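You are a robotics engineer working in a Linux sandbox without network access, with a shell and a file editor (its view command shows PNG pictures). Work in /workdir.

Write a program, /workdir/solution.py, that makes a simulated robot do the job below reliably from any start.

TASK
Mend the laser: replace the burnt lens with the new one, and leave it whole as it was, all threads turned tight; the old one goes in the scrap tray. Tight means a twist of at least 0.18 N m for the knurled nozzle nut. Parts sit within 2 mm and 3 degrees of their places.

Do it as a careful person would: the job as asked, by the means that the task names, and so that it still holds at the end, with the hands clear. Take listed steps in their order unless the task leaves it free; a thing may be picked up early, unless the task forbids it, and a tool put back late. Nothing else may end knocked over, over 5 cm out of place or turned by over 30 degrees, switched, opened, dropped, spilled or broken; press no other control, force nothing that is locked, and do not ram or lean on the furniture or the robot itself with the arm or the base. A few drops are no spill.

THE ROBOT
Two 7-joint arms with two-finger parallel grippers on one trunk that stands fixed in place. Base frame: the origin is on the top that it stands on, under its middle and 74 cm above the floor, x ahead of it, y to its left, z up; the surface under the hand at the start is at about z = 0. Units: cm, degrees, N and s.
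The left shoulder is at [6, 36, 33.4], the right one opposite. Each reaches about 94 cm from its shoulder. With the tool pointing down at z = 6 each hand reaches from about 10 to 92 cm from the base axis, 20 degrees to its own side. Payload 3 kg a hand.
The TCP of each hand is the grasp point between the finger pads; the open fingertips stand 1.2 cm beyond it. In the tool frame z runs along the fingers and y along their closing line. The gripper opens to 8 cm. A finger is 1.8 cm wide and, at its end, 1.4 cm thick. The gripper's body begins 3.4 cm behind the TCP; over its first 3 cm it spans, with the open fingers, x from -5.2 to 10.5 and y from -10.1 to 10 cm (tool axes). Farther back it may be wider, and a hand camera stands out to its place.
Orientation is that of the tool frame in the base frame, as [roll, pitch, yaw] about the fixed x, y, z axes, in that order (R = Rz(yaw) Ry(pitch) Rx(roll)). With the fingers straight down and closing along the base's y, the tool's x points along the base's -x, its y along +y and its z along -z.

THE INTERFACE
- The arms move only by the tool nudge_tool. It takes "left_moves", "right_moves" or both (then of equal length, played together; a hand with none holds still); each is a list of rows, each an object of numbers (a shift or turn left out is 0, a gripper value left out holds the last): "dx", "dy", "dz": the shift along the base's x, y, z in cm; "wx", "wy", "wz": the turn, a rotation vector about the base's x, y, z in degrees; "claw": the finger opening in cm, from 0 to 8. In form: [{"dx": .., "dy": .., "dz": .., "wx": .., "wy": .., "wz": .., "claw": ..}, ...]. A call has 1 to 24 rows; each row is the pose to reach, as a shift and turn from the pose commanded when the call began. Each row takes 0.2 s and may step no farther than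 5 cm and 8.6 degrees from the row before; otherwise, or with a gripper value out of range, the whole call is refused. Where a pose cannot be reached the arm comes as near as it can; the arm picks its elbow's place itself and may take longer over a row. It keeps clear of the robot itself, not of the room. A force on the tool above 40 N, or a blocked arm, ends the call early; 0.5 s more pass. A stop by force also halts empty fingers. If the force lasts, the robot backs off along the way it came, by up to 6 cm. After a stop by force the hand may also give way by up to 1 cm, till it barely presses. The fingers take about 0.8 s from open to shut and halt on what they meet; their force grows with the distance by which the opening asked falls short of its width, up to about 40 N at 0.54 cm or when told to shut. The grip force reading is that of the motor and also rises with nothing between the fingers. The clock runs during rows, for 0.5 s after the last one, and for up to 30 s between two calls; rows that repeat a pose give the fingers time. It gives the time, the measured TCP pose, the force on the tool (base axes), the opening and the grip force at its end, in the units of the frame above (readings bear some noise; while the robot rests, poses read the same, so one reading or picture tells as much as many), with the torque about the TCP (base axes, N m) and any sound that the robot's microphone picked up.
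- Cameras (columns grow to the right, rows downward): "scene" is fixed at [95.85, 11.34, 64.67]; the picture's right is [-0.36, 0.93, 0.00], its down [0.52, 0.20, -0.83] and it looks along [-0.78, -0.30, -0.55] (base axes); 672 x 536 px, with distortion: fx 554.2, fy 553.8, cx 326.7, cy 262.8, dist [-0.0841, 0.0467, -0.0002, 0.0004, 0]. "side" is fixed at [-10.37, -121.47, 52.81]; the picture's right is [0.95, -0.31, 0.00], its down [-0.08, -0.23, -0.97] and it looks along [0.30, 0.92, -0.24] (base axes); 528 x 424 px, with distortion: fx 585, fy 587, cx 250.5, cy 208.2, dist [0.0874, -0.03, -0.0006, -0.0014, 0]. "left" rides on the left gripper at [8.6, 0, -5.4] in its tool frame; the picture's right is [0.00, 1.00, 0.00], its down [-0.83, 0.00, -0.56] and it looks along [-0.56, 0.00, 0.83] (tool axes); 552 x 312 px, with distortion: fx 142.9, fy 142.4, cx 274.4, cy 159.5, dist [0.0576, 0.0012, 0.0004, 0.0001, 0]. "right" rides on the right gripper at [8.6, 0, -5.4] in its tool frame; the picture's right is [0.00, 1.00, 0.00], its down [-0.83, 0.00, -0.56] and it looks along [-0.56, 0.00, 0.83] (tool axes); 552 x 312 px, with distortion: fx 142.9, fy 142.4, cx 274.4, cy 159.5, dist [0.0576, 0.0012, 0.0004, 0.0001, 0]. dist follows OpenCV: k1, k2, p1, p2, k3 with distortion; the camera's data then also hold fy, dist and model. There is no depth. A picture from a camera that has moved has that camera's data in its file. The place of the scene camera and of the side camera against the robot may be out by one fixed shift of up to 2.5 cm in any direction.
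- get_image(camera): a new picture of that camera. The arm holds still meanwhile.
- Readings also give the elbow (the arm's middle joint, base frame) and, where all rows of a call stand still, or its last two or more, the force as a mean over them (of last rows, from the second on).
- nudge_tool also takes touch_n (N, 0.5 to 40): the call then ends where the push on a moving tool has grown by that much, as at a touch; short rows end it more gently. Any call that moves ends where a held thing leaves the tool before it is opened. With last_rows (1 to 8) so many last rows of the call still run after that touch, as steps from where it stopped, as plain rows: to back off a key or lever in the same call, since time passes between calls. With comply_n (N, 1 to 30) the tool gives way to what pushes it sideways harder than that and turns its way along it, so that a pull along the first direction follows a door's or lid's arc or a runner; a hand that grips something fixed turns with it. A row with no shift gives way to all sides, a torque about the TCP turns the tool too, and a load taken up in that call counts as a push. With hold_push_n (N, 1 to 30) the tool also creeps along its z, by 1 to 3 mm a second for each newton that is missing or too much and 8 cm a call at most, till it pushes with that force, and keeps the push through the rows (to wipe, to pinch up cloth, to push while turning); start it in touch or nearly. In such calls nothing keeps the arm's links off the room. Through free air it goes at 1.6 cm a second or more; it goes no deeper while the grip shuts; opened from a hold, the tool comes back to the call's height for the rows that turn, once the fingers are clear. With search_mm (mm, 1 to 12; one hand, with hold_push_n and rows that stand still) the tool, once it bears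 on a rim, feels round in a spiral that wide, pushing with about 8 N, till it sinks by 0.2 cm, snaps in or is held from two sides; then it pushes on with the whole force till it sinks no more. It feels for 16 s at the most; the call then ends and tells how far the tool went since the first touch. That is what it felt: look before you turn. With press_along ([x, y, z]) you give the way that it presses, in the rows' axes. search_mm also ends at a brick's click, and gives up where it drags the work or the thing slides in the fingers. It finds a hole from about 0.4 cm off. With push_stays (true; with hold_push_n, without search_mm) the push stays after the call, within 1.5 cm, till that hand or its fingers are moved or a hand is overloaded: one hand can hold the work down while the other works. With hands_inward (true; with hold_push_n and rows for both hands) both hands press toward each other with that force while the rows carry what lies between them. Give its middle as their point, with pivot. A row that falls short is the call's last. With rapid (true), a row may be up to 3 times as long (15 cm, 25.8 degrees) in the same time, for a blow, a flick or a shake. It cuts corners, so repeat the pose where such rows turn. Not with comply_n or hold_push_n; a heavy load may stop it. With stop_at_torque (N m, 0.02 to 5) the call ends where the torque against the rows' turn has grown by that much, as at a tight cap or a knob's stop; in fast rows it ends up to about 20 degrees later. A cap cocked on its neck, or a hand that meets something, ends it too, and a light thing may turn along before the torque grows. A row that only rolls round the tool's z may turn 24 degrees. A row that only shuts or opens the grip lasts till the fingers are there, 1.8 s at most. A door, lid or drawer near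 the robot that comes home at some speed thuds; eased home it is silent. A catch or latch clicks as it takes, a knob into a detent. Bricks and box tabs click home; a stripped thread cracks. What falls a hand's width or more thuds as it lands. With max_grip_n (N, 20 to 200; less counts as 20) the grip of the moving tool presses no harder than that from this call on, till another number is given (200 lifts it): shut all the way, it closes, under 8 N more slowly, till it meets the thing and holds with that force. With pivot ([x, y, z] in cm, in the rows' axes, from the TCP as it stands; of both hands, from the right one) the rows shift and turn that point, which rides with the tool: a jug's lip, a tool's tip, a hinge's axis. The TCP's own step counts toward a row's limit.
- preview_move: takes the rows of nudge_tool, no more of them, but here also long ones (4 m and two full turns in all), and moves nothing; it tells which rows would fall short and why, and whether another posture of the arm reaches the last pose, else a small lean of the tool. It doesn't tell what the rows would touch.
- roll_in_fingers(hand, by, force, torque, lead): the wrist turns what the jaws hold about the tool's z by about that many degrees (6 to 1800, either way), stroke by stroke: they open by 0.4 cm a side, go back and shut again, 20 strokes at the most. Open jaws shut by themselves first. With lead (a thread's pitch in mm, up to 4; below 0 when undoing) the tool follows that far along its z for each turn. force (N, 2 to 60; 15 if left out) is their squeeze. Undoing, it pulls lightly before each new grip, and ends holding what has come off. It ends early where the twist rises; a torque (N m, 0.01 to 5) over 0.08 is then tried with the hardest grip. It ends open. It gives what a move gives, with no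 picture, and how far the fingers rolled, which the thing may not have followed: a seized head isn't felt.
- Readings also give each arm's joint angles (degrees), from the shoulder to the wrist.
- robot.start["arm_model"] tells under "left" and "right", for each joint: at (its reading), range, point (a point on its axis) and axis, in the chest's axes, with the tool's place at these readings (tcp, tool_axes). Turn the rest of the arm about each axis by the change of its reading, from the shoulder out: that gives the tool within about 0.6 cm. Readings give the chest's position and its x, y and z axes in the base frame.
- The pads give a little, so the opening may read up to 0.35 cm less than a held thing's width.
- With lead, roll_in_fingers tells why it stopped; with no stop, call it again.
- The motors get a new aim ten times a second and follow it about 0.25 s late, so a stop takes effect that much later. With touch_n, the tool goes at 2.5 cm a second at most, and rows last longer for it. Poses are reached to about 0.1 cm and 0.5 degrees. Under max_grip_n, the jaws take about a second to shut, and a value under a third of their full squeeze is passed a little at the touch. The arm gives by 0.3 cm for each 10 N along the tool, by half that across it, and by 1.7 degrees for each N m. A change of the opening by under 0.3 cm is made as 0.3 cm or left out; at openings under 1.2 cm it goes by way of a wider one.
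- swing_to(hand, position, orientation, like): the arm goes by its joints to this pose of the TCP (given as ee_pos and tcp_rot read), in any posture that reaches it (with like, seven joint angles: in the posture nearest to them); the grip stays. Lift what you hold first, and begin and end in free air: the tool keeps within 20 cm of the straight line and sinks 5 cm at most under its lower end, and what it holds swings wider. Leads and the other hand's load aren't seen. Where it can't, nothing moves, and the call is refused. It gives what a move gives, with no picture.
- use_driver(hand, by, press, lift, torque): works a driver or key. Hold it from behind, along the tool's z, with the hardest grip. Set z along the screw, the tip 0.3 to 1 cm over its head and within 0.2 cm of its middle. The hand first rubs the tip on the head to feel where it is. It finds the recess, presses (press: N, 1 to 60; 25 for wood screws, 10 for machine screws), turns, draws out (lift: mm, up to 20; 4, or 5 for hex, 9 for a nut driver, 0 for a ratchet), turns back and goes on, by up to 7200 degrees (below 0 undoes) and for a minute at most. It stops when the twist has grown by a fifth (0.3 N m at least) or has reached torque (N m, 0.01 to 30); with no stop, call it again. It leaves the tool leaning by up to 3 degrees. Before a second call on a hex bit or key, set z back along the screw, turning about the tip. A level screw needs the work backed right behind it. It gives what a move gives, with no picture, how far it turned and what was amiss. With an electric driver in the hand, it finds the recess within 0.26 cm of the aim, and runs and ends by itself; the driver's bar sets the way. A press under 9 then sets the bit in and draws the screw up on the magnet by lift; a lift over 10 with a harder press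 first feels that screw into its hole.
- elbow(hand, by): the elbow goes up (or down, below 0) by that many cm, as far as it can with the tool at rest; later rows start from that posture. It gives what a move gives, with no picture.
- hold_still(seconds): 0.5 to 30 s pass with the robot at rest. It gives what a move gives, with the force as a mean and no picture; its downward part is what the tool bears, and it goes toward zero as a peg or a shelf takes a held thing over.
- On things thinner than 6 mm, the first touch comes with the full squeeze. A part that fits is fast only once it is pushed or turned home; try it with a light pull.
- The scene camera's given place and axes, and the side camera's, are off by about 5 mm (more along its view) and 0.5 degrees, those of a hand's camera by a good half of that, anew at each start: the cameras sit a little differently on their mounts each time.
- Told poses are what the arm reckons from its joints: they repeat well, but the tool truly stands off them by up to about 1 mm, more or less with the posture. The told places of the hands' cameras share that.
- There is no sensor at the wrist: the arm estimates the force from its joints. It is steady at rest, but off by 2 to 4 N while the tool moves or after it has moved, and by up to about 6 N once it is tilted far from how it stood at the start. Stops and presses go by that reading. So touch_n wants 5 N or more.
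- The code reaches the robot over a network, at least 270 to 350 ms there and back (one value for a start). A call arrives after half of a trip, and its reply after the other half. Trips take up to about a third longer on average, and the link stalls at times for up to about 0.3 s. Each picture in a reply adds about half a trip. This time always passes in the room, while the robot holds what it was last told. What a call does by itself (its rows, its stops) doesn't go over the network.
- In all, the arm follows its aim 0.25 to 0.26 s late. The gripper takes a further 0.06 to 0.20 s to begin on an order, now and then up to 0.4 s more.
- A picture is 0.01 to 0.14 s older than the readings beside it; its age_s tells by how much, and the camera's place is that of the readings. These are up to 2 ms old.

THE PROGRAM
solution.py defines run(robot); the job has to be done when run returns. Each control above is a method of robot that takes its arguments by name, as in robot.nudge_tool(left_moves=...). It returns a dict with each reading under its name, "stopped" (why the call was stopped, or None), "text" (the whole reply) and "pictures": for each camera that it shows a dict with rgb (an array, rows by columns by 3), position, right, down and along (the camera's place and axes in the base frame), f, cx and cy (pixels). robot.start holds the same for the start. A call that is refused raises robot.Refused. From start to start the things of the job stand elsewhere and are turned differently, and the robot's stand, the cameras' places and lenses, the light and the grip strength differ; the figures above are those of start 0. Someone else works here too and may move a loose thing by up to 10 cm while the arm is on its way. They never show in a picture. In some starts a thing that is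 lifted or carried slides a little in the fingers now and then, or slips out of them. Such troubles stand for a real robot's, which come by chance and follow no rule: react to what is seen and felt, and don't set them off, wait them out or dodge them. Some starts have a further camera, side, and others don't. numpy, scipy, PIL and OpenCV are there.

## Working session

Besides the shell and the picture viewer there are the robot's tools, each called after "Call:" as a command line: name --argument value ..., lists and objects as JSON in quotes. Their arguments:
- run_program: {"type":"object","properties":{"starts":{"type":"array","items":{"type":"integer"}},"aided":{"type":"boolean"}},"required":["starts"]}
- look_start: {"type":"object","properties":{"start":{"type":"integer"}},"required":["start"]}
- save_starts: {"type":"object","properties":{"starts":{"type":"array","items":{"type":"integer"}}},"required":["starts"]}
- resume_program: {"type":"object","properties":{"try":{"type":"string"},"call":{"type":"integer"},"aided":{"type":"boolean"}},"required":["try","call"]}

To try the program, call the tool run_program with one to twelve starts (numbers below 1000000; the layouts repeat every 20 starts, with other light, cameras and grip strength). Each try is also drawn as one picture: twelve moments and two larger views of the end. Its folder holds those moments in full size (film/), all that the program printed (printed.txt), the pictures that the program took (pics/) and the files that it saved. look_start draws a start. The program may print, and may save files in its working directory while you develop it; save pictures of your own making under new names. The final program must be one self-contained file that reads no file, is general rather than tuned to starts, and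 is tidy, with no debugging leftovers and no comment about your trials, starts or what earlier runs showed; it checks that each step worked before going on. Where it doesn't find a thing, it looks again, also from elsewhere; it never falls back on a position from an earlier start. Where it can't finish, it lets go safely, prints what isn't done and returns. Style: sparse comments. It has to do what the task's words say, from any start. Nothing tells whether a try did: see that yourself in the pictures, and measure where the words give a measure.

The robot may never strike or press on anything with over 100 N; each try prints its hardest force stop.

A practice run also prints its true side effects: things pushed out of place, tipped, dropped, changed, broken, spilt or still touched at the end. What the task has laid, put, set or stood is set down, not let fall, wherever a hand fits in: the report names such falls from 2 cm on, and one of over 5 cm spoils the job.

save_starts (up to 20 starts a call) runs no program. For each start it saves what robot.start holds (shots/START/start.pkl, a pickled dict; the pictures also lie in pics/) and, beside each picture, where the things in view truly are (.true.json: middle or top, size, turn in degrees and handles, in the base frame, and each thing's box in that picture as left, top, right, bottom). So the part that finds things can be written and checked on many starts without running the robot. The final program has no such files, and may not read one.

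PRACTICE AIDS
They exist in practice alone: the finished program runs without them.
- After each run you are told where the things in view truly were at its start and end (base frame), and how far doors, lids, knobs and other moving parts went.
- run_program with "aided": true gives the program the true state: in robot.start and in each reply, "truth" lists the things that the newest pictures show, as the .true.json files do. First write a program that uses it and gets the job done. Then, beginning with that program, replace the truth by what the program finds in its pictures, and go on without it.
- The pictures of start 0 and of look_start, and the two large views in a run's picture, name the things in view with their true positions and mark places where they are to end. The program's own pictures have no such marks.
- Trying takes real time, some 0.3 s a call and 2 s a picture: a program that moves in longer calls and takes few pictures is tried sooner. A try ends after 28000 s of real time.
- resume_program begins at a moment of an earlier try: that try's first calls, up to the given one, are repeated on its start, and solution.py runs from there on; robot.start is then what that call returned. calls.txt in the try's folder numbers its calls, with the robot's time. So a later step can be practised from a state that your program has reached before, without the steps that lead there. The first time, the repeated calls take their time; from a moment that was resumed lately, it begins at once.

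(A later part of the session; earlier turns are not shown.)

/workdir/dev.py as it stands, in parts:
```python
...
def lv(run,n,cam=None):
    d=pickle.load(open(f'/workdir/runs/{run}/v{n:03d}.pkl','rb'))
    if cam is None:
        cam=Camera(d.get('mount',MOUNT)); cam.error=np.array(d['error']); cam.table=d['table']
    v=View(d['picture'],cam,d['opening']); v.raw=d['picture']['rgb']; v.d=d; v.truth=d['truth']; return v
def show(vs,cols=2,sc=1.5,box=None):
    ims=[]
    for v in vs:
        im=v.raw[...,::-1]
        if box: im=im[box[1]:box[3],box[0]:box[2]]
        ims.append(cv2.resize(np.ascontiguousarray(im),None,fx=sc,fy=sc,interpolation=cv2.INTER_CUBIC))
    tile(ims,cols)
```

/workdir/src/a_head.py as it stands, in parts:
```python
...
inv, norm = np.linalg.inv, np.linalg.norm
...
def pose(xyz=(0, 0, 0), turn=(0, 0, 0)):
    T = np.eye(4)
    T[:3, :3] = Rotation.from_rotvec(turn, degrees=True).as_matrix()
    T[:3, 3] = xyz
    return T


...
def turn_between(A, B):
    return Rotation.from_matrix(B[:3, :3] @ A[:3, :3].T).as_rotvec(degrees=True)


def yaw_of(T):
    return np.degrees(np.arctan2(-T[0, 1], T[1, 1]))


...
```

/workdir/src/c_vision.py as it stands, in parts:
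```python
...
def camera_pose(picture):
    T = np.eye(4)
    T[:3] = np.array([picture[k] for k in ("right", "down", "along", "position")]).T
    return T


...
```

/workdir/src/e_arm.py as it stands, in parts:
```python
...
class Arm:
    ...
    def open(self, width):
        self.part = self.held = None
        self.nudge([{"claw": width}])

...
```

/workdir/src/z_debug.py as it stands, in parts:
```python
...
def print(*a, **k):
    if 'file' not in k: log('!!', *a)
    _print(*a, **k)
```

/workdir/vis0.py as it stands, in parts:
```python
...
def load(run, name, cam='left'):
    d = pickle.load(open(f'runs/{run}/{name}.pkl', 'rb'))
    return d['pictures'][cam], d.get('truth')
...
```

```bash
cd /workdir/runs && grep -h 'true held' 012_start*/log.txt | awk '{print $4,$5}' | head -0; for s in 0 2 5 7 10 13 17 18; do echo "## $s"; grep -E 'true held|-> measure_grip' 012_start$s/log.txt | grep -v 'look<discard' | sed -E 's/^\[[0-9|]+\] //; s/look [0-9]+ measure_grip<([a-z_]+)<[a-z]+ lag \[[^]]*\]/\1/; s/-> measure_grip //; s/ \[\(.*//; s/ +/ /g' | paste - - | cut -c1-150; done
```

```text
## 0
pick_up true held [-0.1 0.07 1.02] tilt 0	new lens False held [0.27 0.15 1.93] tilt 11.9
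pick_up true held [-0.2 0.26 0.96] tilt 0	new lens False held [-0.13 0.07 1.91] tilt 0.0
install true held [-0.27 -0.04 0.95] tilt 0	new lens False held [-0.14 0.14 1.91] tilt 0.0
pick_up true held [-0.36 0.1 1.09] tilt 0	pressure ring False held [-0.22 0.1 1.96] tilt 0.3
install true held [-0.29 -0.01 1.11] tilt 0	pressure ring False held [-0.21 0.08 1.96] tilt 0.3
pick_up true held [ 0.08 0.01 -0.11] tilt 0	gas nozzle False held [-0.03 0.11 2.86] tilt 0.2
install true held [-0.18 0.18 -0.14] tilt 0	gas nozzle False held [-0.14 0.13 2.86] tilt 0.2
pick_up true held [-0.09 0.02 1.27] tilt 1	nozzle nut False held [-0.18 0.06 2.06] tilt 0.3
install true held [-0.11 0.2 1.28] tilt 1	nozzle nut False held [-0.14 0.1 2.06] tilt 0.3
pick_up true held [-0.14 0.25 1.3 ] tilt 0	nozzle nut False held [-0.14 0.09 2.05] tilt 0.2
install true held [-0.25 0.26 1.33] tilt 1	nozzle nut False held [-0.16 0.12 2.05] tilt 0.2
## 2
pick_up true held [0.3 0.07 0.96] tilt 0	new lens False held [ 0.12 -0.04 1.98] tilt 0.1
install true held [0.3 0.03 0.97] tilt 0	new lens False held [ 0.13 -0.01 1.98] tilt 0.1
pick_up true held [-0.13 0.03 1.09] tilt 0	pressure ring False held [-0.06 -0.05 1.99] tilt 0.4
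install true held [0.07 0.11 1.27] tilt 0	pressure ring False held [ 0.08 -0.05 1.99] tilt 0.4
pick_up true held [ 0.29 -0.08 -0.11] tilt 0	gas nozzle False held [ 0.21 -0.04 2.87] tilt 0.2
install true held [ 0.34 -0.14 -0.09] tilt 0	gas nozzle False held [ 0.21 -0.01 2.87] tilt 0.2
pick_up true held [0.09 0.13 1.26] tilt 0	nozzle nut False held [-0.05 -0.03 2.08] tilt 0.4
install true held [ 0.2 -0.08 1.22] tilt 0	nozzle nut False held [-0. -0.03 2.08] tilt 0.4
pick_up true held [-0.11 -0.03 1.24] tilt 0	nozzle nut False held [-0.08 -0.05 2.06] tilt 0.1
install true held [-0.1 -0.03 1.2 ] tilt 0	nozzle nut True held [ 0.24 -0.07 1.81] tilt 1.7
## 5
pick_up true held [ 0.01 -0.14 0.96] tilt 0	new lens False held [-0.18 -0.06 1.98] tilt 0.1
install true held [ 0.01 -0.11 1.03] tilt 0	new lens False held [-0.17 -0.08 1.98] tilt 0.1
pick_up true held [ 0.13 -0.01 1.11] tilt 0	pressure ring False held [-0.16 -0.06 2.03] tilt 0.3
install true held [ 0.13 -0.11 1.19] tilt 0	pressure ring False held [-0.18 -0.08 2.03] tilt 0.3
pick_up true held [ 0.03 0.07 -0.16] tilt 0	gas nozzle False held [-0.06 -0.06 2.83] tilt 0.0
install true held [ 0.06 0.02 -0.14] tilt 0	gas nozzle False held [-0.06 -0.05 2.83] tilt 0.0
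pick_up true held [ 0.07 -0.21 1.24] tilt 0	nozzle nut False held [-0.13 -0.02 2.04] tilt 0.1
install true held [-0.06 -0.13 1.22] tilt 0	nozzle nut False held [-0.11 -0.06 2.04] tilt 0.1
pick_up true held [0.05 0.03 1.26] tilt 0	nozzle nut False held [-0.12 -0.07 2.07] tilt 0.1
install true held [-0.06 -0.15 1.22] tilt 0	nozzle nut False held [-0.14 -0.07 2.07] tilt 0.1
## 7
pick_up true held [ 0.33 -0.04 0.96] tilt 0	new lens False held [ 0.06 -0.08 2. ] tilt 0.0
install true held [0.21 0.04 1.04] tilt 0	new lens True held [-0.23 -0.08 2.2 ] tilt 2.0
pick_up true held [0.21 0.09 1.07] tilt 0	pressure ring False held [ 0.02 -0.1 2. ] tilt 0.2
install true held [0.11 0.06 1.09] tilt 0	pressure ring False held [ 0.04 -0.09 2. ] tilt 0.2
pick_up true held [ 0.23 -0.15 -0.19] tilt 0	gas nozzle False held [ 0.12 -0.04 2.83] tilt 0.3
install true held [ 0.26 -0.03 -0.19] tilt 0	gas nozzle False held [ 0.11 -0.03 2.83] tilt 0.3
pick_up true held [-0.09 -0.08 1.21] tilt 0	nozzle nut False held [-0.13 -0.06 2.03] tilt 0.3
install true held [ 0.08 -0.12 1.22] tilt 0	nozzle nut False held [-0.16 -0.06 2.03] tilt 0.3
pick_up true held [-0.06 -0.03 1.24] tilt 0	nozzle nut False held [-0.11 -0.06 2.03] tilt 0.2
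install true held [ 0.15 -0.06 1.18] tilt 0	nozzle nut False held [-0.12 -0.08 2.03] tilt 0.2
## 10
pick_up true held [-0.03 0.26 1.02] tilt 0	new lens False held [-0.12 0.12 2.02] tilt 0.3
install true held [-0.17 -0.01 1.12] tilt 0	new lens False held [-0.12 0.15 2.02] tilt 0.3
pick_up true held [-0.14 0.23 1.07] tilt 0	pressure ring False held [-0.16 0.1 1.99] tilt 0.2
install true held [-0.19 -0.06 1.13] tilt 0	pressure ring False held [-0.23 0.08 1.99] tilt 0.2
pick_up true held [-0.36 0.09 -0.14] tilt 0	gas nozzle False held [-0.25 0.08 2.87] tilt 0.1
install true held [-0.32 0.21 0.22] tilt 1	gas nozzle True held [-0.23 0.11 3.23] tilt 0.5
pick_up true held [ 0.18 -0.01 1.26] tilt 0	nozzle nut False held [-0.03 0.08 2.08] tilt 0.2
install true held [0.13 0.05 1.34] tilt 0	nozzle nut False held [-0.06 0.09 2.08] tilt 0.2
pick_up true held [0.13 0.06 1.19] tilt 0	nozzle nut False held [-0.1 0.09 2.02] tilt 0.1
install true held [0.18 0.03 1.26] tilt 0	nozzle nut False held [-0.11 0.09 2.02] tilt 0.1
## 13
pick_up true held [-0.09 -0.07 0.96] tilt 0	new lens False held [-0.18 -0.12 1.99] tilt 0.1
pick_up true held [-0.17 -0.11 1.01] tilt 0	new lens False held [-0.2 -0.08 2.01] tilt 0.1
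install true held [-0.16 -0.14 1.08] tilt 0	new lens False held [-0.15 -0.14 2.01] tilt 0.1
pick_up true held [-0.02 -0.01 1.08] tilt 0	pressure ring False held [-0.08 -0.12 1.98] tilt 0.2
install true held [-0.11 -0.14 1.11] tilt 0	pressure ring False held [-0.05 -0.09 1.98] tilt 0.2
pick_up true held [ 0.11 -0.11 -0.1 ] tilt 0	gas nozzle False held [ 0.03 -0.08 2.89] tilt 0.2
install true held [ 0.06 -0.22 -0.1 ] tilt 0	gas nozzle False held [ 0.04 -0.08 2.89] tilt 0.2
pick_up true held [ 0.14 -0.09 1.24] tilt 0	nozzle nut False held [-0.06 -0.04 2.03] tilt 0.3
install true held [ 0.02 -0.16 1.27] tilt 0	nozzle nut False held [-0.02 -0.1 2.03] tilt 0.3
pick_up true held [-0.04 -0.22 1.27] tilt 0	nozzle nut False held [-0.04 -0.08 2.06] tilt 0.5
pick_up true held [-0.02 -0.19 1.28] tilt 0	nozzle nut False held [-0.06 -0.08 2.08] tilt 0.4
install true held [-0.01 -0.16 1.26] tilt 0	nozzle nut False held [-0.09 -0.1 2.08] tilt 0.4
## 17
pick_up true held [ 0.26 -0.23 0.94] tilt 0	new lens False held [ 0.1 -0.14 1.95] tilt 0.4
install true held [ 0.27 -0.1 1.03] tilt 0	new lens False held [ 0.12 -0.16 1.95] tilt 0.4
pick_up true held [-0.01 -0.02 1.11] tilt 0	pressure ring False held [-0.06 -0.15 2.02] tilt 0.1
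install true held [ 0.18 -0.07 1.21] tilt 0	pressure ring False held [-0.08 -0.14 2.02] tilt 0.1
pick_up true held [ 0.18 -0.05 -0.09] tilt 0	gas nozzle False held [ 0.13 -0.15 2.91] tilt 0.2
install true held [ 0.15 -0.07 -0.1 ] tilt 0	gas nozzle False held [ 0.14 -0.15 2.91] tilt 0.2
pick_up true held [-0.1 -0.01 1.2 ] tilt 0	nozzle nut False held [-0.14 -0.14 1.98] tilt 0.2
install true held [ 0.01 -0.21 1.25] tilt 0	nozzle nut False held [-0.16 -0.15 1.98] tilt 0.2
pick_up true held [-0.04 -0.25 1.36] tilt 0	nozzle nut False held [-0.08 -0.12 2.13] tilt 0.1
install true held [-0. -0.21 1.35] tilt 0	nozzle nut False held [-0.11 -0.14 2.13] tilt 0.1
## 18
pick_up true held [ 0.62 -0.08 1.12] tilt 0	nozzle nut True held [1.08 0.04 1.73] tilt 25.8
pick_up true held [0.38 0.03 1.03] tilt 0	new lens False held [0.19 0.02 2.04] tilt 0.3
install true held [0.22 0.12 1.09] tilt 0	new lens False held [0.19 0.06 2.04] tilt 0.3
pick_up true held [-0.02 0.05 1.08] tilt 0	pressure ring False held [-0.02 0. 1.98] tilt 0.1
install true held [-0.01 0.14 1.13] tilt 0	pressure ring False held [-0.04 -0. 1.98] tilt 0.1
pick_up true held [ 0.22 0.04 -0.12] tilt 0	gas nozzle False held [0.11 0. 2.89] tilt 0.3
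install true held [ 0.23 0.03 -0.16] tilt 0	gas nozzle False held [ 0.12 -0.01 2.89] tilt 0.3
pick_up true held [-0.14 0.01 1.33] tilt 0	nozzle nut False held [-0.07 0.02 2.14] tilt 0.3
install true held [0.17 0.08 1.33] tilt 0	nozzle nut False held [-0.08 0.01 2.14] tilt 0.3
pick_up true held [ 0.25 -0.06 1.31] tilt 0	nozzle nut False held [0.12 0.02 2.11] tilt 0.2
install true held [ 0.29 -0.02 1.37] tilt 0	nozzle nut False held [0.08 0.01 2.11] tilt 0.2
```

```bash
cd /workdir/runs && grep -n -A22 '== transfer new lens' 012_start3/log.txt | cut -c1-200; echo; grep -n -A70 '== transfer new lens' 012_start12/log.txt | grep -vE 'search' | cut -c1-200 | sed -n '1,22p'; tail -22 012_start12/log.txt | cut -c1-220
```

```text
181:[350|149] == transfer new lens
182-[353|150]    r move<use<transfer [25.93 23.91 32.05] yaw -30.2 tilt 0.3 F [0.0, 1.9, -0.6] Tz -0.21 w 5.92 g 0.1 q7 95.7  
183-[358|151]    r move<use<transfer [ 46.44 -45.06  44.79] yaw -32.9 tilt 0.1 F [-0.7, 0.8, -0.5] Tz -0.04 w 5.92 g 0.0 q7 49.0  
184-[360|152]    r move<use<transfer [ 35.97 -56.01  47.96] yaw -33.3 tilt 0.1 F [0.3, 1.4, -0.6] Tz -0.13 w 5.92 g 0.0 q7 38.9  
185-[360|153]    preview l [14.37 -8.67  1.97] yaw 0 tilt 0 True
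186-[365|154]    l move<travel<pick_up [14.38 -8.63  7.99] yaw 0.2 tilt 0.2 F [0.9, -1.4, 0.3] Tz -0.11 w 6.71 g 0.0 q7 95.5  
187-[365|155] look 16 look<pick_up<transfer lag [ 0.03 -0.06 -0.03]
188-[365|155]    search [15.57 -8.67  0.  ] yaw -0 score 0.69
189-[365|155]    fit sight<pick_up<transfer at [14.98 -8.63 -0.  ] d [-0.59  0.04 -0.  ] [0. 0. 0.] support 0.46
190-[365|155] -> sight new lens False [([14.4, -8.7, 1.0], 91.0, 0)]
191-[365|155] == hunt new lens
192-[368|156]    l move<overviews<hunt [14.38 -8.65 30.02] yaw 0.3 tilt 0.1 F [1.2, -2.3, -0.3] Tz -0.03 w 6.71 g 0.1 q7 70.9  
193-[368|157]    preview l [14.37 -8.67 30.  ] yaw -34 tilt 0 True
194-[370|158]    l move<overviews<hunt [14.37 -8.66 29.99] yaw -34.6 tilt 0.4 F [0.1, -0.1, 0.8] Tz -0.04 w 6.71 g 0.0 q7 37.8  
195-[370|159] look 17 look<overviews<hunt lag [0.07 0.01 0.01]
196-[373|160]    l roll<overviews<hunt [14.31 -8.7  29.95] yaw 145.0 tilt 0.2 F [0.9, -2.5, -1.4] Tz 0.0 w 6.71 g 0.0 q7 -138.0  
197-[373|161] look 18 look<overviews<hunt lag [ 0.16 -0.13  0.05]
198-[373|161]    search [14.57 -8.67  0.  ] yaw -0 score 1.02
199-[373|161]    fit sight<hunt<pick_up at [14.41 -8.66 -0.  ] d [-0.16  0.01 -0.  ] [ 0.  0. -0.] support 0.76
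200-[373|161] -> sight new lens True [([14.4, -8.7, 1.0], 91.0, 0)]
201-[373|162]    preview l [14.41 -8.66  1.97] yaw -0 tilt 0 True
202-[380|163]    l move<travel<pick_up [14.39 -8.69 13.67] yaw -55.2 tilt 0.1 F [1.0, -1.6, 0.4] Tz -0.11 w 6.71 g 0.1 q7 27.2  
203-[382|164]    l move<travel<pick_up [14.46 -8.64  7.96] yaw 0.5 tilt 0.1 F [0.7, -1.6, 0.4] Tz -0.07 w 6.71 g 0.0 q7 84.0  

183:[356|151] == transfer new lens
184-[359|152]    r move<use<transfer [30.96 18.96 32.02] yaw 0.0 tilt 0.2 F [0.8, 0.5, 0.7] Tz -0.17 w 5.92 g 0.0 q7 74.3  ['head pan, tilt: [-3.7, 65.4]']
185-[364|153]    r move<use<transfer [ 42.71 -49.91  45.9 ] yaw -29.3 tilt 0.5 F [0.4, -1.2, 2.4] Tz -0.1 w 5.92 g 0.1 q7 7.8  ['head pan, tilt: [-3.7, 65.4]']
186-[366|154]    r move<use<transfer [ 36.01 -55.98  47.98] yaw -33.8 tilt 0.0 F [-0.6, 1.0, 1.9] Tz 0.03 w 5.92 g 0.1 q7 2.6  ['head pan, tilt: [-3.7, 65.4]']
187-[366|155]    preview l [20.62 -4.77  1.97] yaw -10 tilt 0 True
188-[371|156]    l move<travel<pick_up [20.57 -4.78  7.99] yaw -9.9 tilt 0.0 F [0.4, -0.8, -0.8] Tz 0.23 w 6.71 g 0.0 q7 78.4  ['head pan, tilt: [-3.7, 65.4]']
189-[371|157] look 16 look<pick_up<transfer lag [ 0.07 -0.03  0.02]
191-[371|157]    fit sight<pick_up<transfer at [21.27 -4.82  0.  ] d [-0.55  0.15  0.  ] [ 0. -0. -0.] support 0.49
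192-[371|157] -> sight new lens False [([20.7, -4.7, 1.0], 71.0, 0)]
193-[371|157] == hunt new lens
194-[374|158]    l move<overviews<hunt [20.62 -4.76 29.95] yaw -9.9 tilt 0.1 F [0.5, -0.7, -1.0] Tz 0.04 w 6.71 g 0.0 q7 46.6  ['head pan, tilt: [-3.7, 65.4]']
195-[374|159]    preview l [20.62 -4.77 30.  ] yaw -25 tilt 0 True
196-[376|160]    l move<overviews<hunt [20.66 -4.75 30.03] yaw -25.4 tilt 0.0 F [1.8, 0.7, -2.2] Tz -0.12 w 6.71 g 0.1 q7 32.2  ['head pan, tilt: [-3.7, 65.4]']
197-[376|161] look 17 look<overviews<hunt lag [ 0.04 -0.05 -0.02]
198-[378|162]    l roll<overviews<hunt [20.64 -4.8  30.06] yaw 154.2 tilt 0.1 F [1.1, 1.1, -0.3] Tz 0.14 w 6.71 g 0.0 q7 -138.8  ['head pan, tilt: [-3.7, 65.4]']
199-[378|163] look 18 look<overviews<hunt lag [-0.16 -0.23 -0.02]
201-[378|163]    fit sight<hunt<pick_up at [20.67 -4.77 -0.  ] d [ 0.05  0.2  -0.  ] [ 0.    0.   -0.01] support 0.79
202-[378|163] -> sight new lens True [([20.7, -4.7, 1.0], 71.0, 0)]
203-[378|164]    preview l [20.67 -4.77  1.97] yaw -0 tilt 0 True
204-[385|165]    l move<travel<pick_up [20.63 -4.76 13.07] yaw -46.7 tilt 0.1 F [1.4, 1.2, 0.6] Tz 0.22 w 6.71 g 0.1 q7 26.4  ['head pan, tilt: [-3.7, 65.4]']
205-[387|166]    l move<travel<pick_up [20.63 -4.74  7.96] yaw 0.2 tilt 0.1 F [1.3, -0.1, -1.4] Tz 0.22 w 6.71 g 0.0 q7 78.9  ['head pan, tilt: [-3.7, 65.4]']
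206-[387|167] look 19 look<pick_up<transfer lag [ 0.01 -0.01 -0.  ]
[515|241]    l lower<set_down<park [18.02 -0.21  1.97] yaw -163.5 tilt 0.3 F [2.1, 2.4, 0.3] Tz 0.22 w 5.04 g 36.8 q7 -37.2 stopped in row 13 (left hand): the force on the tool changed by as much as was asked; the comman
[516|242]    l open<set_down<park [18.02 -0.21  1.96] yaw -163.5 tilt 0.3 F [1.9, 2.2, -0.2] Tz 0.22 w 6.73 g 0.1 q7 -37.2  ['head pan, tilt: [-3.7, 65.4]']
[518|243]    l move<set_down<park [17.98 -0.17  6.42] yaw -163.5 tilt 0.3 F [0.6, -0.4, -1.7] Tz 0.07 w 6.73 g 0.1 q7 -37.9  ['head pan, tilt: [-3.7, 65.4]']
[518|244] look 38 look<park<recover lag [-0.07 -0.28 -0.03]
[518|244]    search [17.21 -0.85  0.  ] yaw -0 score 0.73
[518|244]    fit sight<park<recover at [17.53 -0.62 -0.  ] d [ 0.32  0.23 -0.  ] [ 0. -0.  0.] support 0.40
[518|244] -> sight new lens False [([18.1, -0.2, 1.0], -54.0, 0)]
[518|244] == hunt new lens
[521|245]    l move<overviews<hunt [17.94 -0.18 30.05] yaw -163.5 tilt 0.3 F [1.8, -0.9, -0.9] Tz 0.02 w 6.73 g 0.0 q7 -43.4  ['head pan, tilt: [-3.7, 65.4]']
[521|246]    preview l [18.01 -0.05 30.  ] yaw -27 tilt 0 True
[524|247]    l move<overviews<hunt [17.93 -0.13 30.03] yaw -133.1 tilt 0.4 F [0.4, 0.0, -2.1] Tz 0.12 w 6.73 g 0.0 q7 -15.4 stopped in row 6 (left hand): the arm was blocked; the commanded pose is now the measured one ['
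[525|248]    l move<overviews<hunt [17.84 -0.17 30.03] yaw -131.5 tilt 0.4 F [0.1, -0.6, -0.9] Tz 0.04 w 6.73 g 0.0 q7 -13.9 stopped in row 2 (left hand): the arm was blocked; the commanded pose is now the measured one [
[525|248] !! the left hand was held up on its way
[526|249]    l open<recover<transfer [17.84 -0.18 30.03] yaw -131.5 tilt 0.4 F [0.1, -0.6, -1.1] Tz 0.04 w 5.94 g 0.0 q7 -13.9  ['the left upper arm leant on something, up to 5 N', 'head pan, tilt: [-3.7, 65.4]', 'hardes
[528|250]    l recover<transfer<run [17.83 -0.14 34.02] yaw -131.6 tilt 0.4 F [0.3, 0.1, -1.6] Tz -0.06 w 5.94 g 0.1 q7 -14.7  ['the left upper arm leant on something, up to 5 N', 'head pan, tilt: [-3.7, 65.4]', 'hardest
[528|250] == hunt new lens
[528|251]    preview l [18.01 -0.05 30.  ] yaw -27 tilt 0 True
[530|252]    l move<overviews<hunt [17.81 -0.17 33.82] yaw -124.8 tilt 0.4 F [0.1, 0.8, -1.1] Tz 0.01 w 5.94 g 0.1 q7 -8.8 stopped in row 3 (left hand): the arm was blocked; the commanded pose is now the measured one ['t
[531|253]    l move<overviews<hunt [17.75 -0.19 33.84] yaw -124.0 tilt 0.4 F [2.0, 0.4, -1.6] Tz 0.02 w 5.94 g 0.1 q7 -8.0 stopped in row 2 (left hand): the arm was blocked (upper arm on something outside); the commanded
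[531|253] !! Stopped: the left hand was held up on its way. Not done: fit the new lens; fit the pressure ring; fit the gas nozzle; fit the nozzle nut; fit the nozzle nut; tighten and check the nuts
[532|254]    l open<let_go<run [17.74 -0.2  33.84] yaw -123.9 tilt 0.4 F [2.0, 0.4, -1.5] Tz 0.02 w 6.64 g 0.0 q7 -8.0  ['the left upper arm leant on something, up to 11 N', 'head pan, tilt: [-3.7, 65.4]', 'hardest press
[533|255]    l let_go<run<<module> [17.75 -0.2  33.84] yaw -123.9 tilt 0.4 F [2.0, 0.4, -1.5] Tz 0.02 w 6.64 g 0.1 q7 -8.0  ['the left upper arm leant on something, up to 7 N', 'head pan, tilt: [-3.7, 65.4]', 'hardest pr
```

```bash
cd /workdir/runs && tail -34 012_start5/log.txt | cut -c1-330; grep -n 'limit' 012_start5/log.txt | cut -c1-250
```

```text
[663|288]    l stroke<screw_on<install [26.   -6.44 12.32] yaw 101.5 tilt 0.3 F [-3.9, 2.6, 1.5] Tz 0.06 w 2.5 g 39.0 q7 -171.7  
[668|289]    l regrip<screw_on<install [26.09 -6.46 12.31] yaw 30.1 tilt 0.2 F [0.1, -1.8, 2.5] Tz -0.01 w 2.48 g 39.4 q7 99.4  
[672|290]    l stroke<screw_on<install [26.01 -6.42 12.24] yaw 101.7 tilt 0.2 F [-1.9, 1.8, 1.1] Tz -0.02 w 2.46 g 38.7 q7 -171.7  
[677|291]    l regrip<screw_on<install [26.07 -6.48 12.24] yaw 30.7 tilt 0.2 F [-2.4, -0.2, 1.6] Tz 0.04 w 2.46 g 39.0 q7 99.7  
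[680|292]    l stroke<screw_on<install [25.99 -6.45 12.15] yaw 102.2 tilt 0.2 F [-4.0, 2.5, 2.3] Tz 0.08 w 2.46 g 39.4 q7 -171.2  
[685|293]    l regrip<screw_on<install [26.07 -6.47 12.15] yaw 30.9 tilt 0.1 F [-0.8, 1.8, 1.1] Tz 0.06 w 2.5 g 39.3 q7 99.8  
[688|294]    l stroke<screw_on<install [25.98 -6.41 12.08] yaw 102.7 tilt 0.3 F [-4.3, 0.8, 3.9] Tz -0.07 w 2.5 g 38.6 q7 -170.8  
[693|295]    l regrip<screw_on<install [26.06 -6.49 12.09] yaw 31.2 tilt 0.3 F [-0.9, -2.5, 1.4] Tz 0.06 w 2.46 g 38.8 q7 100.4  
[696|296]    l stroke<screw_on<install [25.98 -6.47 12.01] yaw 102.8 tilt 0.3 F [-5.8, 0.8, 3.1] Tz 0.0 w 2.46 g 38.8 q7 -170.5  
[702|297]    l regrip<screw_on<install [26.1  -6.47 12.01] yaw 31.8 tilt 0.2 F [0.0, -1.8, 0.7] Tz 0.06 w 2.48 g 39.6 q7 100.7  
[705|298]    l stroke<screw_on<install [25.99 -6.39 11.92] yaw 103.3 tilt 0.2 F [-3.4, 1.5, 1.9] Tz -0.05 w 2.48 g 38.2 q7 -170.1  
[710|299]    l regrip<screw_on<install [26.08 -6.48 11.93] yaw 32.1 tilt 0.1 F [-1.2, 0.3, 2.7] Tz 0.07 w 2.5 g 38.8 q7 100.8  
[713|300]    l stroke<screw_on<install [26.07 -6.49 11.91] yaw -154.1 tilt 0.1 F [-1.7, -2.0, 0.7] Tz -0.06 w 2.46 g 38.8 q7 -77.0 stopped in row 9 (left hand): the torque grew by the amount asked; the commanded pose is now the measured one 
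[715|301]    l regrip<screw_on<install [26.04 -6.5  11.88] yaw -111.5 tilt 0.4 F [-2.3, -2.5, 1.1] Tz 0.09 w 2.5 g 39.3 q7 -37.2  
[729|302]    l tighten<screw_on<install [26.01 -6.49 11.83] yaw -127.5 tilt 0.1 F [-2.1, -1.4, 0.5] Tz -0.01 w 3.95 g 0.1 q7 -51.9 the twist at the wrist rose to the torque asked for ['fingers rolled: 2.0', 'strokes: 2']
[730|303]    l open<install<transfer [26.01 -6.49 11.83] yaw -127.5 tilt 0.1 F [-2.3, -1.3, 0.6] Tz -0.01 w 3.25 g 0.1 q7 -51.9  
[732|304]    l move<install<transfer [25.99 -6.48 14.5 ] yaw -127.5 tilt 0.1 F [-2.6, -0.9, 0.0] Tz -0.11 w 3.25 g 0.2 q7 -56.4  
[733|305]    l roll<install<transfer [26.   -6.48 14.5 ] yaw 179.4 tilt 0.1 F [-1.7, -0.5, 1.2] Tz 0.09 w 3.25 g 0.0 q7 -107.8  
[733|306] look 35 look<install<transfer lag [ 0.15 -0.14  0.01]
[733|306]    fit is_seated<install<transfer at [26.16 -6.59  9.9 ] d [0.09 0.01 0.1 ] [-0.16 -1.34 -0.  ] support 0.82
[733|306] -> is_seated nozzle nut True [([26.0, 4.5, 10.6], 54.0, 0), ([26.0, -6.5, 10.6], 38.0, 0)]
[736|307]    l move<travel<approach_fitted [25.98 -6.46 17.53] yaw 179.9 tilt 0.1 F [-1.4, -0.9, 0.9] Tz -0.05 w 3.25 g 0.1 q7 -113.2  
[738|308]    l move<travel<approach_fitted [26.08  4.36 17.52] yaw 179.8 tilt 0.1 F [-1.7, -2.1, -0.2] Tz -0.12 w 3.25 g 0.1 q7 -135.8  
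[739|309]    l move<travel<approach_fitted [26.04  4.39 14.56] yaw -179.6 tilt 0.1 F [-1.4, -1.2, 1.8] Tz 0.02 w 3.25 g 0.0 q7 -132.3  
[741|310]    l move<approach_fitted<finish [26.12  4.43 12.35] yaw -179.6 tilt 0.1 F [-2.1, -1.7, 0.0] Tz 0.03 w 3.25 g 0.0 q7 -127.8  
[743|311]    l move<approach_fitted<finish [26.07  4.36 11.86] yaw 179.9 tilt 0.1 F [-1.7, -1.5, 1.3] Tz 0.07 w 3.25 g 0.1 q7 -126.8  
[744|312]    l settle<approach_fitted<finish [25.97  4.48 11.77] yaw 179.9 tilt 0.6 F [-0.4, -1.0, 1.0] Tz 0.09 w 3.25 g 0.1 q7 -125.6  
[746|313]    l settle<approach_fitted<finish [26.08  4.37 11.89] yaw -179.6 tilt 0.1 F [-2.3, -0.8, 0.3] Tz -0.01 w 3.25 g 0.1 q7 -126.3  
[761|314]    l tighten<finish<run [24.91  4.8  11.87] yaw 166.6 tilt 0.9 F [-6.1, 0.6, 5.4] Tz -0.34 w 7.96 g 0.1 q7 -142.6 the force on the tool passed its limit at 58 N (the readings are from after the stop); the commanded pose is n ['stops so far: 1, the hardest at 58 N', 'fingers rolled: 31.0', 'strokes: 1']
[770|315]    l tighten<finish<run [24.06  5.37 11.39] yaw 155.4 tilt 2.1 F [-6.2, 2.1, 0.1] Tz -0.01 w 0.0 g 29.6 q7 -152.5 the force on the tool passed its limit at 40 N (the readings are from after the stop); the commanded pose is n ['stops so far: 2, the hardest at 58 N', 'fingers rolled: 11.0', 'strokes: 1']
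[772|316]    l tighten<finish<run [24.07  5.38 11.53] yaw 155.5 tilt 2.0 F [-0.7, 0.5, 0.4] Tz -0.03 w 0.0 g 30.4 q7 -152.9 the jaws are shut, and hold nothing ['stops so far: 2, the hardest at 58 N', 'fingers rolled: 0.0', 'strokes: 0']
[772|316] !! Stopped: a nut does not come tight. Not done: tighten and check the nuts
[774|317]    l open<let_go<run [24.07  5.38 11.52] yaw 155.5 tilt 2.0 F [-0.2, 0.2, 0.0] Tz -0.04 w 0.61 g 0.4 q7 -152.8  ['stops so far: 2, the hardest at 58 N']
[777|318]    l let_go<run<<module> [23.99  5.33 30.01] yaw 155.5 tilt 2.0 F [-0.8, -0.4, 0.4] Tz -0.03 w 0.61 g 0.0 q7 -160.5  ['stops so far: 2, the hardest at 58 N']
405:[761|314]    l tighten<finish<run [24.91  4.8  11.87] yaw 166.6 tilt 0.9 F [-6.1, 0.6, 5.4] Tz -0.34 w 7.96 g 0.1 q7 -142.6 the force on the tool passed its limit at 58 N (the readings are from after the stop); the commanded pose is n ['stops so 
406:[770|315]    l tighten<finish<run [24.06  5.37 11.39] yaw 155.4 tilt 2.1 F [-6.2, 2.1, 0.1] Tz -0.01 w 0.0 g 29.6 q7 -152.5 the force on the tool passed its limit at 40 N (the readings are from after the stop); the commanded pose is n ['stops so 
```

```bash
cd /workdir && python3 - <<'E'
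exec(open('/workdir/dev.py').read())
for s in (12,2,13):
  rows={}
  for f in sorted(glob.glob(f'runs/012_start{s}/v*.pkl')):
    d=pickle.load(open(f,'rb')); T=camera_pose(d['picture'])@inv(d['mount']); t=d['tool']
    rows.setdefault(round(d['mount'][0,3],4),[]).append((T[:3,3]-t[:3,3],t,turn_between(t,T),d['picture'].get('age_s')))
  for k,r in rows.items():
    if len(r)<8: continue
    A=np.vstack([np.c_[np.eye(3),t[:3,:3]][:2][:,[0,1,3,4]] for _,t,_,_ in r]); b=np.concatenate([x[0][:2] for x in r])
    x=np.linalg.lstsq(A,b,rcond=None)[0]; print(s,k,len(r),'raw',b.std().round(3),'fit',x,'res',(A@x-b).std().round(3),np.abs(A@x-b).max().round(3),'rot',np.std([x[2] for x in r],0))
    if s==12:
      for l,t,w,a in r[:16]: print(t[:3,3].round(1),round(yaw_of(t)),l,w,a)
E
grep -h 'tighten<' runs/012_start*/log.txt | sed -E 's/.*(tighten<[a-z_]+).* Tz (\S+) w (\S+) g \S+ q7 \S+ /\1 \2 \3 /; s/the twist at the wrist rose to the torque asked for/OK/; s/.head pan[^]]*\].,? ?//' | cut -c1-120
```

```text
12 8.68 34 raw 0.105 fit [-0.053 -0.132 -0.051  0.125] res 0.018 0.058 rot [0.057 0.053 0.209]
[32.   0.1 40. ] -9 [ 0.032 -0.021  0.008] [-0.018  0.086  0.041] 0.042
[32.  0. 40.] 170 [-0.118 -0.238 -0.017] [ 0.092 -0.062  0.485] 0.042
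[ 31.2 -11.4  19. ] -179 [-0.075 -0.247 -0.004] [ 0.05  -0.095 -0.044] 0.039
[ 31.2 -11.4  19. ] -89 [ 0.072 -0.178 -0.036] [ 0.108 -0.032 -0.483] 0.052
[ 31.2 -11.4  19. ] -1 [-0.017 -0.009 -0.019] [ 0.03  -0.041 -0.136] 0.051
[ 30.8 -16.6  13.5] -1 [ 0.014  0.006 -0.018] [0.022 0.055 0.036] 0.039
[ 30.9 -16.6  13.4] -179 [-0.1   -0.285 -0.026] [ 0.264 -0.069  0.128] 0.039
[ 32.  -28.1   6.5] 123 [-0.179 -0.176 -0.023] [ 0.051 -0.042 -0.02 ] 0.046
[24.   4.   6.7] -71 [ 0.058 -0.144 -0.032] [ 0.09  -0.008 -0.014] 0.035
[35.9  4.   8.5] -100 [ 0.074 -0.182 -0.01 ] [ 0.06  -0.013 -0.016] 0.033
[11.9 -8.   6.5] -170 [-0.085 -0.273 -0.019] [ 0.133 -0.099  0.002] 0.043
[20.6 -4.8  8. ] -10 [ 0.074 -0.032  0.017] [-0.048  0.09  -0.025] 0.056
[20.7 -4.8 30. ] -25 [ 0.043 -0.052 -0.018] [0.006 0.054 0.019] 0.043
[20.6 -4.8 30.1] 154 [-0.161 -0.226 -0.017] [ 0.1   -0.058  0.441] 0.04
[20.6 -4.7  8. ] 0 [ 0.009 -0.01  -0.004] [-0.016 -0.     0.011] 0.039
[20.7 -4.8 30. ] -25 [ 0.046 -0.045 -0.02 ] [ 0.065  0.011 -0.017] 0.047
2 8.71 32 raw 0.069 fit [-0.101 -0.034 -0.093  0.04 ] res 0.013 0.036 rot [0.061 0.047 0.204]
13 8.6198 42 raw 0.075 fit [-0.028 -0.072 -0.001  0.102] res 0.014 0.043 rot [0.04  0.038 0.162]
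tighten<screw_on 0.12 3.95 OK ['fingers rolled: 17.0', 'strokes: 2']
tighten<screw_on -0.06 3.82 OK ['fingers rolled: 1.0', 'strokes: 2']
tighten<finish -0.06 3.95 OK ['fingers rolled: 2.0', 'strokes: 2']
tighten<screw_on 0.05 3.84 OK ['fingers rolled: 27.0', 'strokes: 2']
tighten<screw_on -0.14 3.84 OK ['fingers rolled: 11.0', 'strokes: 2']
tighten<finish 0.19 3.92 OK ['fingers rolled: 1.0', 'strokes: 2']
tighten<screw_on 0.08 3.85 OK ['fingers rolled: 2.0', 'strokes: 2']
tighten<screw_on -0.05 3.85 OK ['fingers rolled: 31.0', 'strokes: 2']
tighten<finish -0.04 3.85 OK ['fingers rolled: 2.0', 'strokes: 2']
tighten<screw_on 0.03 3.84 OK ['stops so far: 2', 'fingers rolled: 1.0', 'strokes: 2']
tighten<screw_on -0.04 3.81 OK ['stops so far: 2', 'fingers rolled: 41.0', 'strokes: 2']
tighten<finish -0.04 3.84 OK ['stops so far: 2', 'fingers rolled: 2.0', 'strokes: 2']
tighten<screw_on 0.15 3.82 OK ['fingers rolled: 2.0', 'strokes: 2']
tighten<screw_on 0.11 3.94 OK ['fingers rolled: 17.0', 'strokes: 2']
tighten<finish 0.08 3.86 OK ['fingers rolled: 32.0', 'strokes: 2']
tighten<screw_on -0.03 3.8  ['fingers rolled: 90.0', 'strokes: 2']
tighten<screw_on 0.12 3.8 OK ['fingers rolled: 47.0', 'strokes: 2']
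tighten<screw_on 0.01 3.83 OK ['fingers rolled: 11.0', 'strokes: 2']
tighten<finish -0.05 3.94 OK ['fingers rolled: 2.0', 'strokes: 2']
tighten<screw_on -0.04 3.95 OK ['fingers rolled: 1.0', 'strokes: 2']
tighten<screw_on -0.01 3.95 OK ['fingers rolled: 2.0', 'strokes: 2']
tighten<finish -0.34 7.96 the force on the tool passed its limit at 58 N (the readings are from after the stop); the com
tighten<finish -0.01 0.0 the force on the tool passed its limit at 40 N (the readings are from after the stop); the comm
tighten<finish -0.03 0.0 the jaws are shut, and hold nothing ['stops so far: 2, the hardest at 58 N', 'fingers rolled: 0
tighten<screw_on 0.01 3.85 OK ['fingers rolled: 2.0', 'strokes: 2']
tighten<screw_on 0.21 3.84 OK ['fingers rolled: 78.0', 'strokes: 4']
tighten<finish 0.0 3.95 OK ['fingers rolled: 1.0', 'strokes: 2']
```

View /workdir/runs/012_start12/film.png

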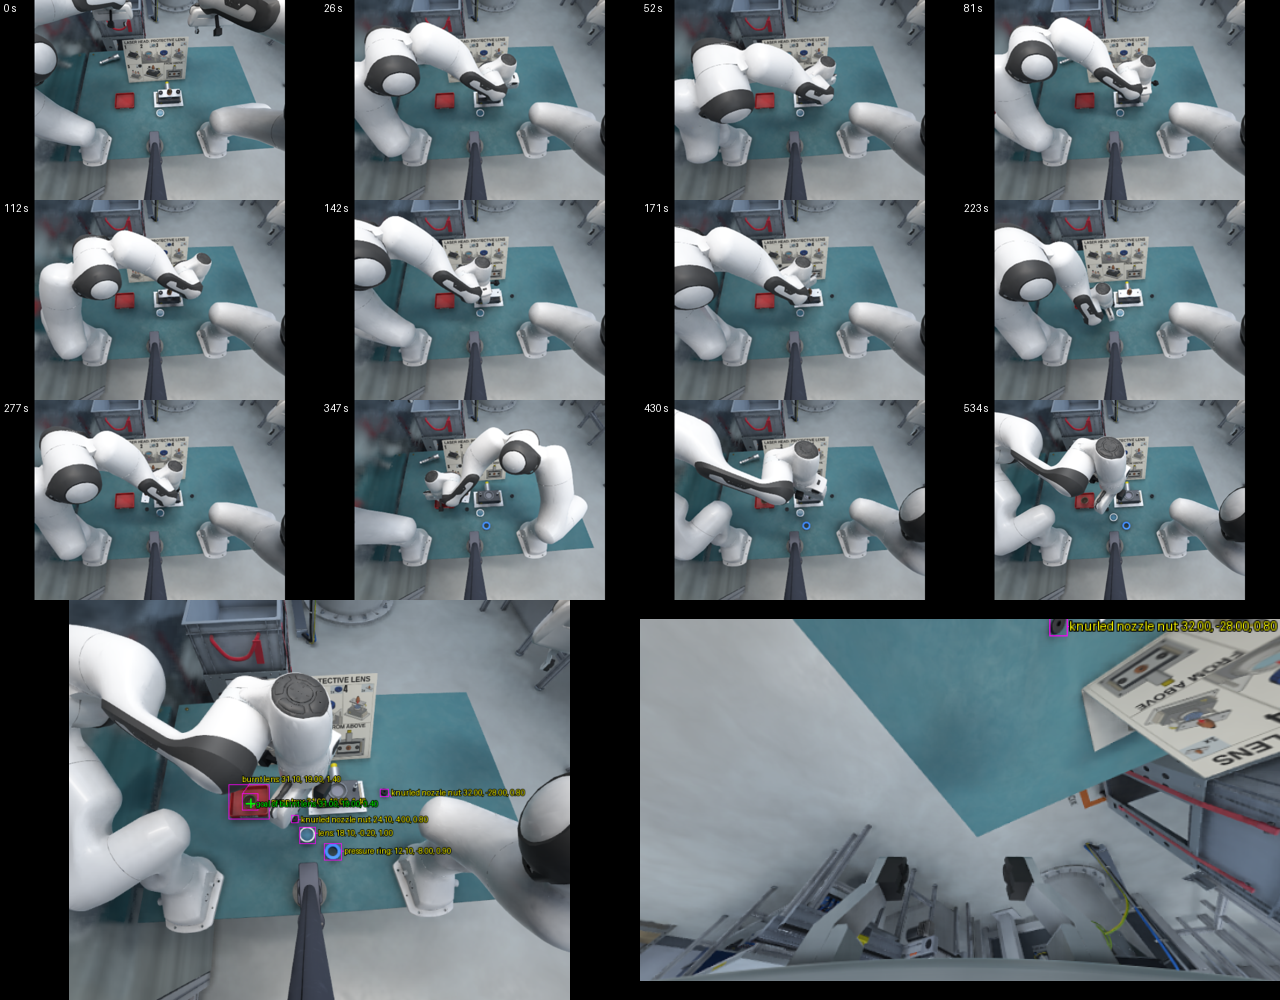

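```bash
cd /workdir && tail -12 runs/012_start16/log.txt | cut -c1-150; grep -c feel_in runs/012_start*/log.txt | tr '\n' ' '; grep -h -m2 'stops so far' runs/012_start*/log.txt | cut -c1-250; python3 - <<'E'
exec(open('/workdir/dev.py').read())
zs=[]
for s in range(20):
    d=pickle.load(open(f'shots/{s}/start.pkl','rb'))
    for k in ('left','right'):
        R=Rotation.from_euler('xyz',d[k+'_tcp_rot'],degrees=True); M=inv(pose(d[k+'_ee_pos'],R.as_rotvec(degrees=True)))@camera_pose(d['pictures'][k]); zs.append(M[:3,3])
zs=np.array(zs); print(zs.mean(0),zs.std(0)); print(zs[:8].T)
show([lv('012_start3',16),lv('012_start12',38),lv('010_start1',47),lv('010_start1',48),lv('012_start11',10),lv('012_start11',11)],3,1.0)
E
```

```text
[267|108]    l move<travel<approach_fitted [17.95  1.97 11.59] yaw 120.4 tilt 0.5 F [0.2, -1.0, -0.1] Tz -0.09 w 6.37 g 0.2 q7 -173.5  
[272|109]    l move<travel<approach_fitted [ 30.94 -10.86  12.13] yaw -89.9 tilt 0.2 F [0.3, 1.1, -0.6] Tz -0.13 w 6.37 g 0.0 q7 -21.3  
[273|110]    l move<travel<approach_fitted [ 30.93 -10.86  12.14] yaw -90.0 tilt 0.2 F [0.6, 1.1, -0.7] Tz -0.13 w 6.37 g 0.0 q7 -21.4  
[275|111]    l move<approach_fitted<take_out [ 30.82 -10.92   9.83] yaw -90.0 tilt 0.2 F [0.2, 0.6, 0.6] Tz -0.06 w 6.37 g 0.1 q7 -20.0  
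[277|112]    l move<approach_fitted<take_out [ 30.92 -10.87   9.3 ] yaw -90.0 tilt 0.3 F [0.4, 0.0, 0.9] Tz -0.01 w 6.37 g 0.2 q7 -19.1  
[278|113]    l settle<approach_fitted<take_out [ 30.82 -10.93   9.29] yaw -90.0 tilt 0.3 F [0.7, 0.3, 1.2] Tz 0.0 w 6.37 g 0.1 q7 -19.0  
[280|114]    l close<grip<take_out [ 30.83 -10.91   9.28] yaw -90.0 tilt 0.4 F [0.5, 0.2, 1.9] Tz 0.03 w 5.12 g 30.5 q7 -19.7  
[283|115]    l move<take_out<transfer [ 30.87 -10.9   11.68] yaw -90.0 tilt 0.3 F [2.2, -0.7, 0.3] Tz -0.01 w 5.12 g 31.1 q7 -21.0  
[283|115] !! Stopped: there is no room to set the pressure ring down. Not done: take off the pressure ring; put the burnt lens in the scrap tray; fit 
[283|115] !! there is no room to set the pressure ring down
[286|116]    l open<let_go<run [ 30.87 -10.91  11.69] yaw -90.0 tilt 0.4 F [2.2, -0.4, 0.9] Tz -0.01 w 5.81 g 0.0 q7 -21.0  
[289|117]    l let_go<run<<module> [ 30.86 -10.89  30.04] yaw -90.0 tilt 0.4 F [1.3, 0.8, -0.6] Tz -0.07 w 5.81 g 0.1 q7 -28.5  
runs/012_start0/log.txt:2 runs/012_start10/log.txt:4 runs/012_start11/log.txt:0 runs/012_start12/log.txt:0 runs/012_start13/log.txt:0 runs/012_start16/log.txt:0 runs/012_start17/log.txt:2 runs/012_start18/log.txt:0 runs/012_start2/log.txt:3 runs/012_start3/log.txt:0 runs/012_start5/log.txt:2 runs/012_start7/log.txt:2 [238|101]    l move<overviews<hunt [26.64 18.89 14.26] yaw 159.8 tilt 11.7 F [-2.2, 1.2, 0.7] Tz 0.23 w 4.1 g 0.1 q7 -142.9 stopped in row 4 (left hand): the arm was blocked (forearm on something outside); the commanded pose is now th ['the left fore
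[240|102]    l move<overviews<hunt [26.54 18.91 15.1 ] yaw 159.3 tilt 11.7 F [-2.5, -0.2, 0.3] Tz 0.22 w 4.1 g 0.0 q7 -145.6 stopped in row 2 (left hand): the arm was blocked (forearm on something outside); the commanded pose is now th ['the left for
[524|247]    l move<overviews<hunt [17.93 -0.13 30.03] yaw -133.1 tilt 0.4 F [0.4, 0.0, -2.1] Tz 0.12 w 6.73 g 0.0 q7 -15.4 stopped in row 6 (left hand): the arm was blocked; the commanded pose is now the measured one ['the left upper arm leant on so
[525|248]    l move<overviews<hunt [17.84 -0.17 30.03] yaw -131.5 tilt 0.4 F [0.1, -0.6, -0.9] Tz 0.04 w 6.73 g 0.0 q7 -13.9 stopped in row 2 (left hand): the arm was blocked; the commanded pose is now the measured one ['the left upper arm leant on s
[302|122]    l lower<set_down<park [11.97  2.    2.39] yaw -30.5 tilt 0.4 F [1.3, 1.1, 0.7] Tz 0.04 w 5.12 g 44.9 q7 30.2 stopped in row 10 (left hand): the arm was blocked (arm near the robot's body); the commanded pose is now the  ['stops so far: 1
[303|123]    l lower<set_down<park [12.01  2.07  2.22] yaw -30.4 tilt 0.4 F [0.8, 0.5, 0.5] Tz 0.05 w 5.12 g 44.9 q7 30.0 stopped in row 3 (left hand): the arm was blocked (arm near the robot's body); the commanded pose is now the m ['the left forear
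[761|314]    l tighten<finish<run [24.91  4.8  11.87] yaw 166.6 tilt 0.9 F [-6.1, 0.6, 5.4] Tz -0.34 w 7.96 g 0.1 q7 -142.6 the force on the tool passed its limit at 58 N (the readings are from after the stop); the commanded pose is n ['stops so far:
[770|315]    l tighten<finish<run [24.06  5.37 11.39] yaw 155.4 tilt 2.1 F [-6.2, 2.1, 0.1] Tz -0.01 w 0.0 g 29.6 q7 -152.5 the force on the tool passed its limit at 40 N (the readings are from after the stop); the commanded pose is n ['stops so far:
[ 8.638 -0.012 -5.426] [0.077 0.074 0.018]
[[ 8.53   8.57   8.769  8.7    8.71   8.69   8.56   8.58 ]
 [ 0.09   0.035 -0.07   0.    -0.05  -0.015 -0.036 -0.07 ]
 [-5.4   -5.43  -5.405 -5.43  -5.41  -5.44  -5.4   -5.42 ]]
```

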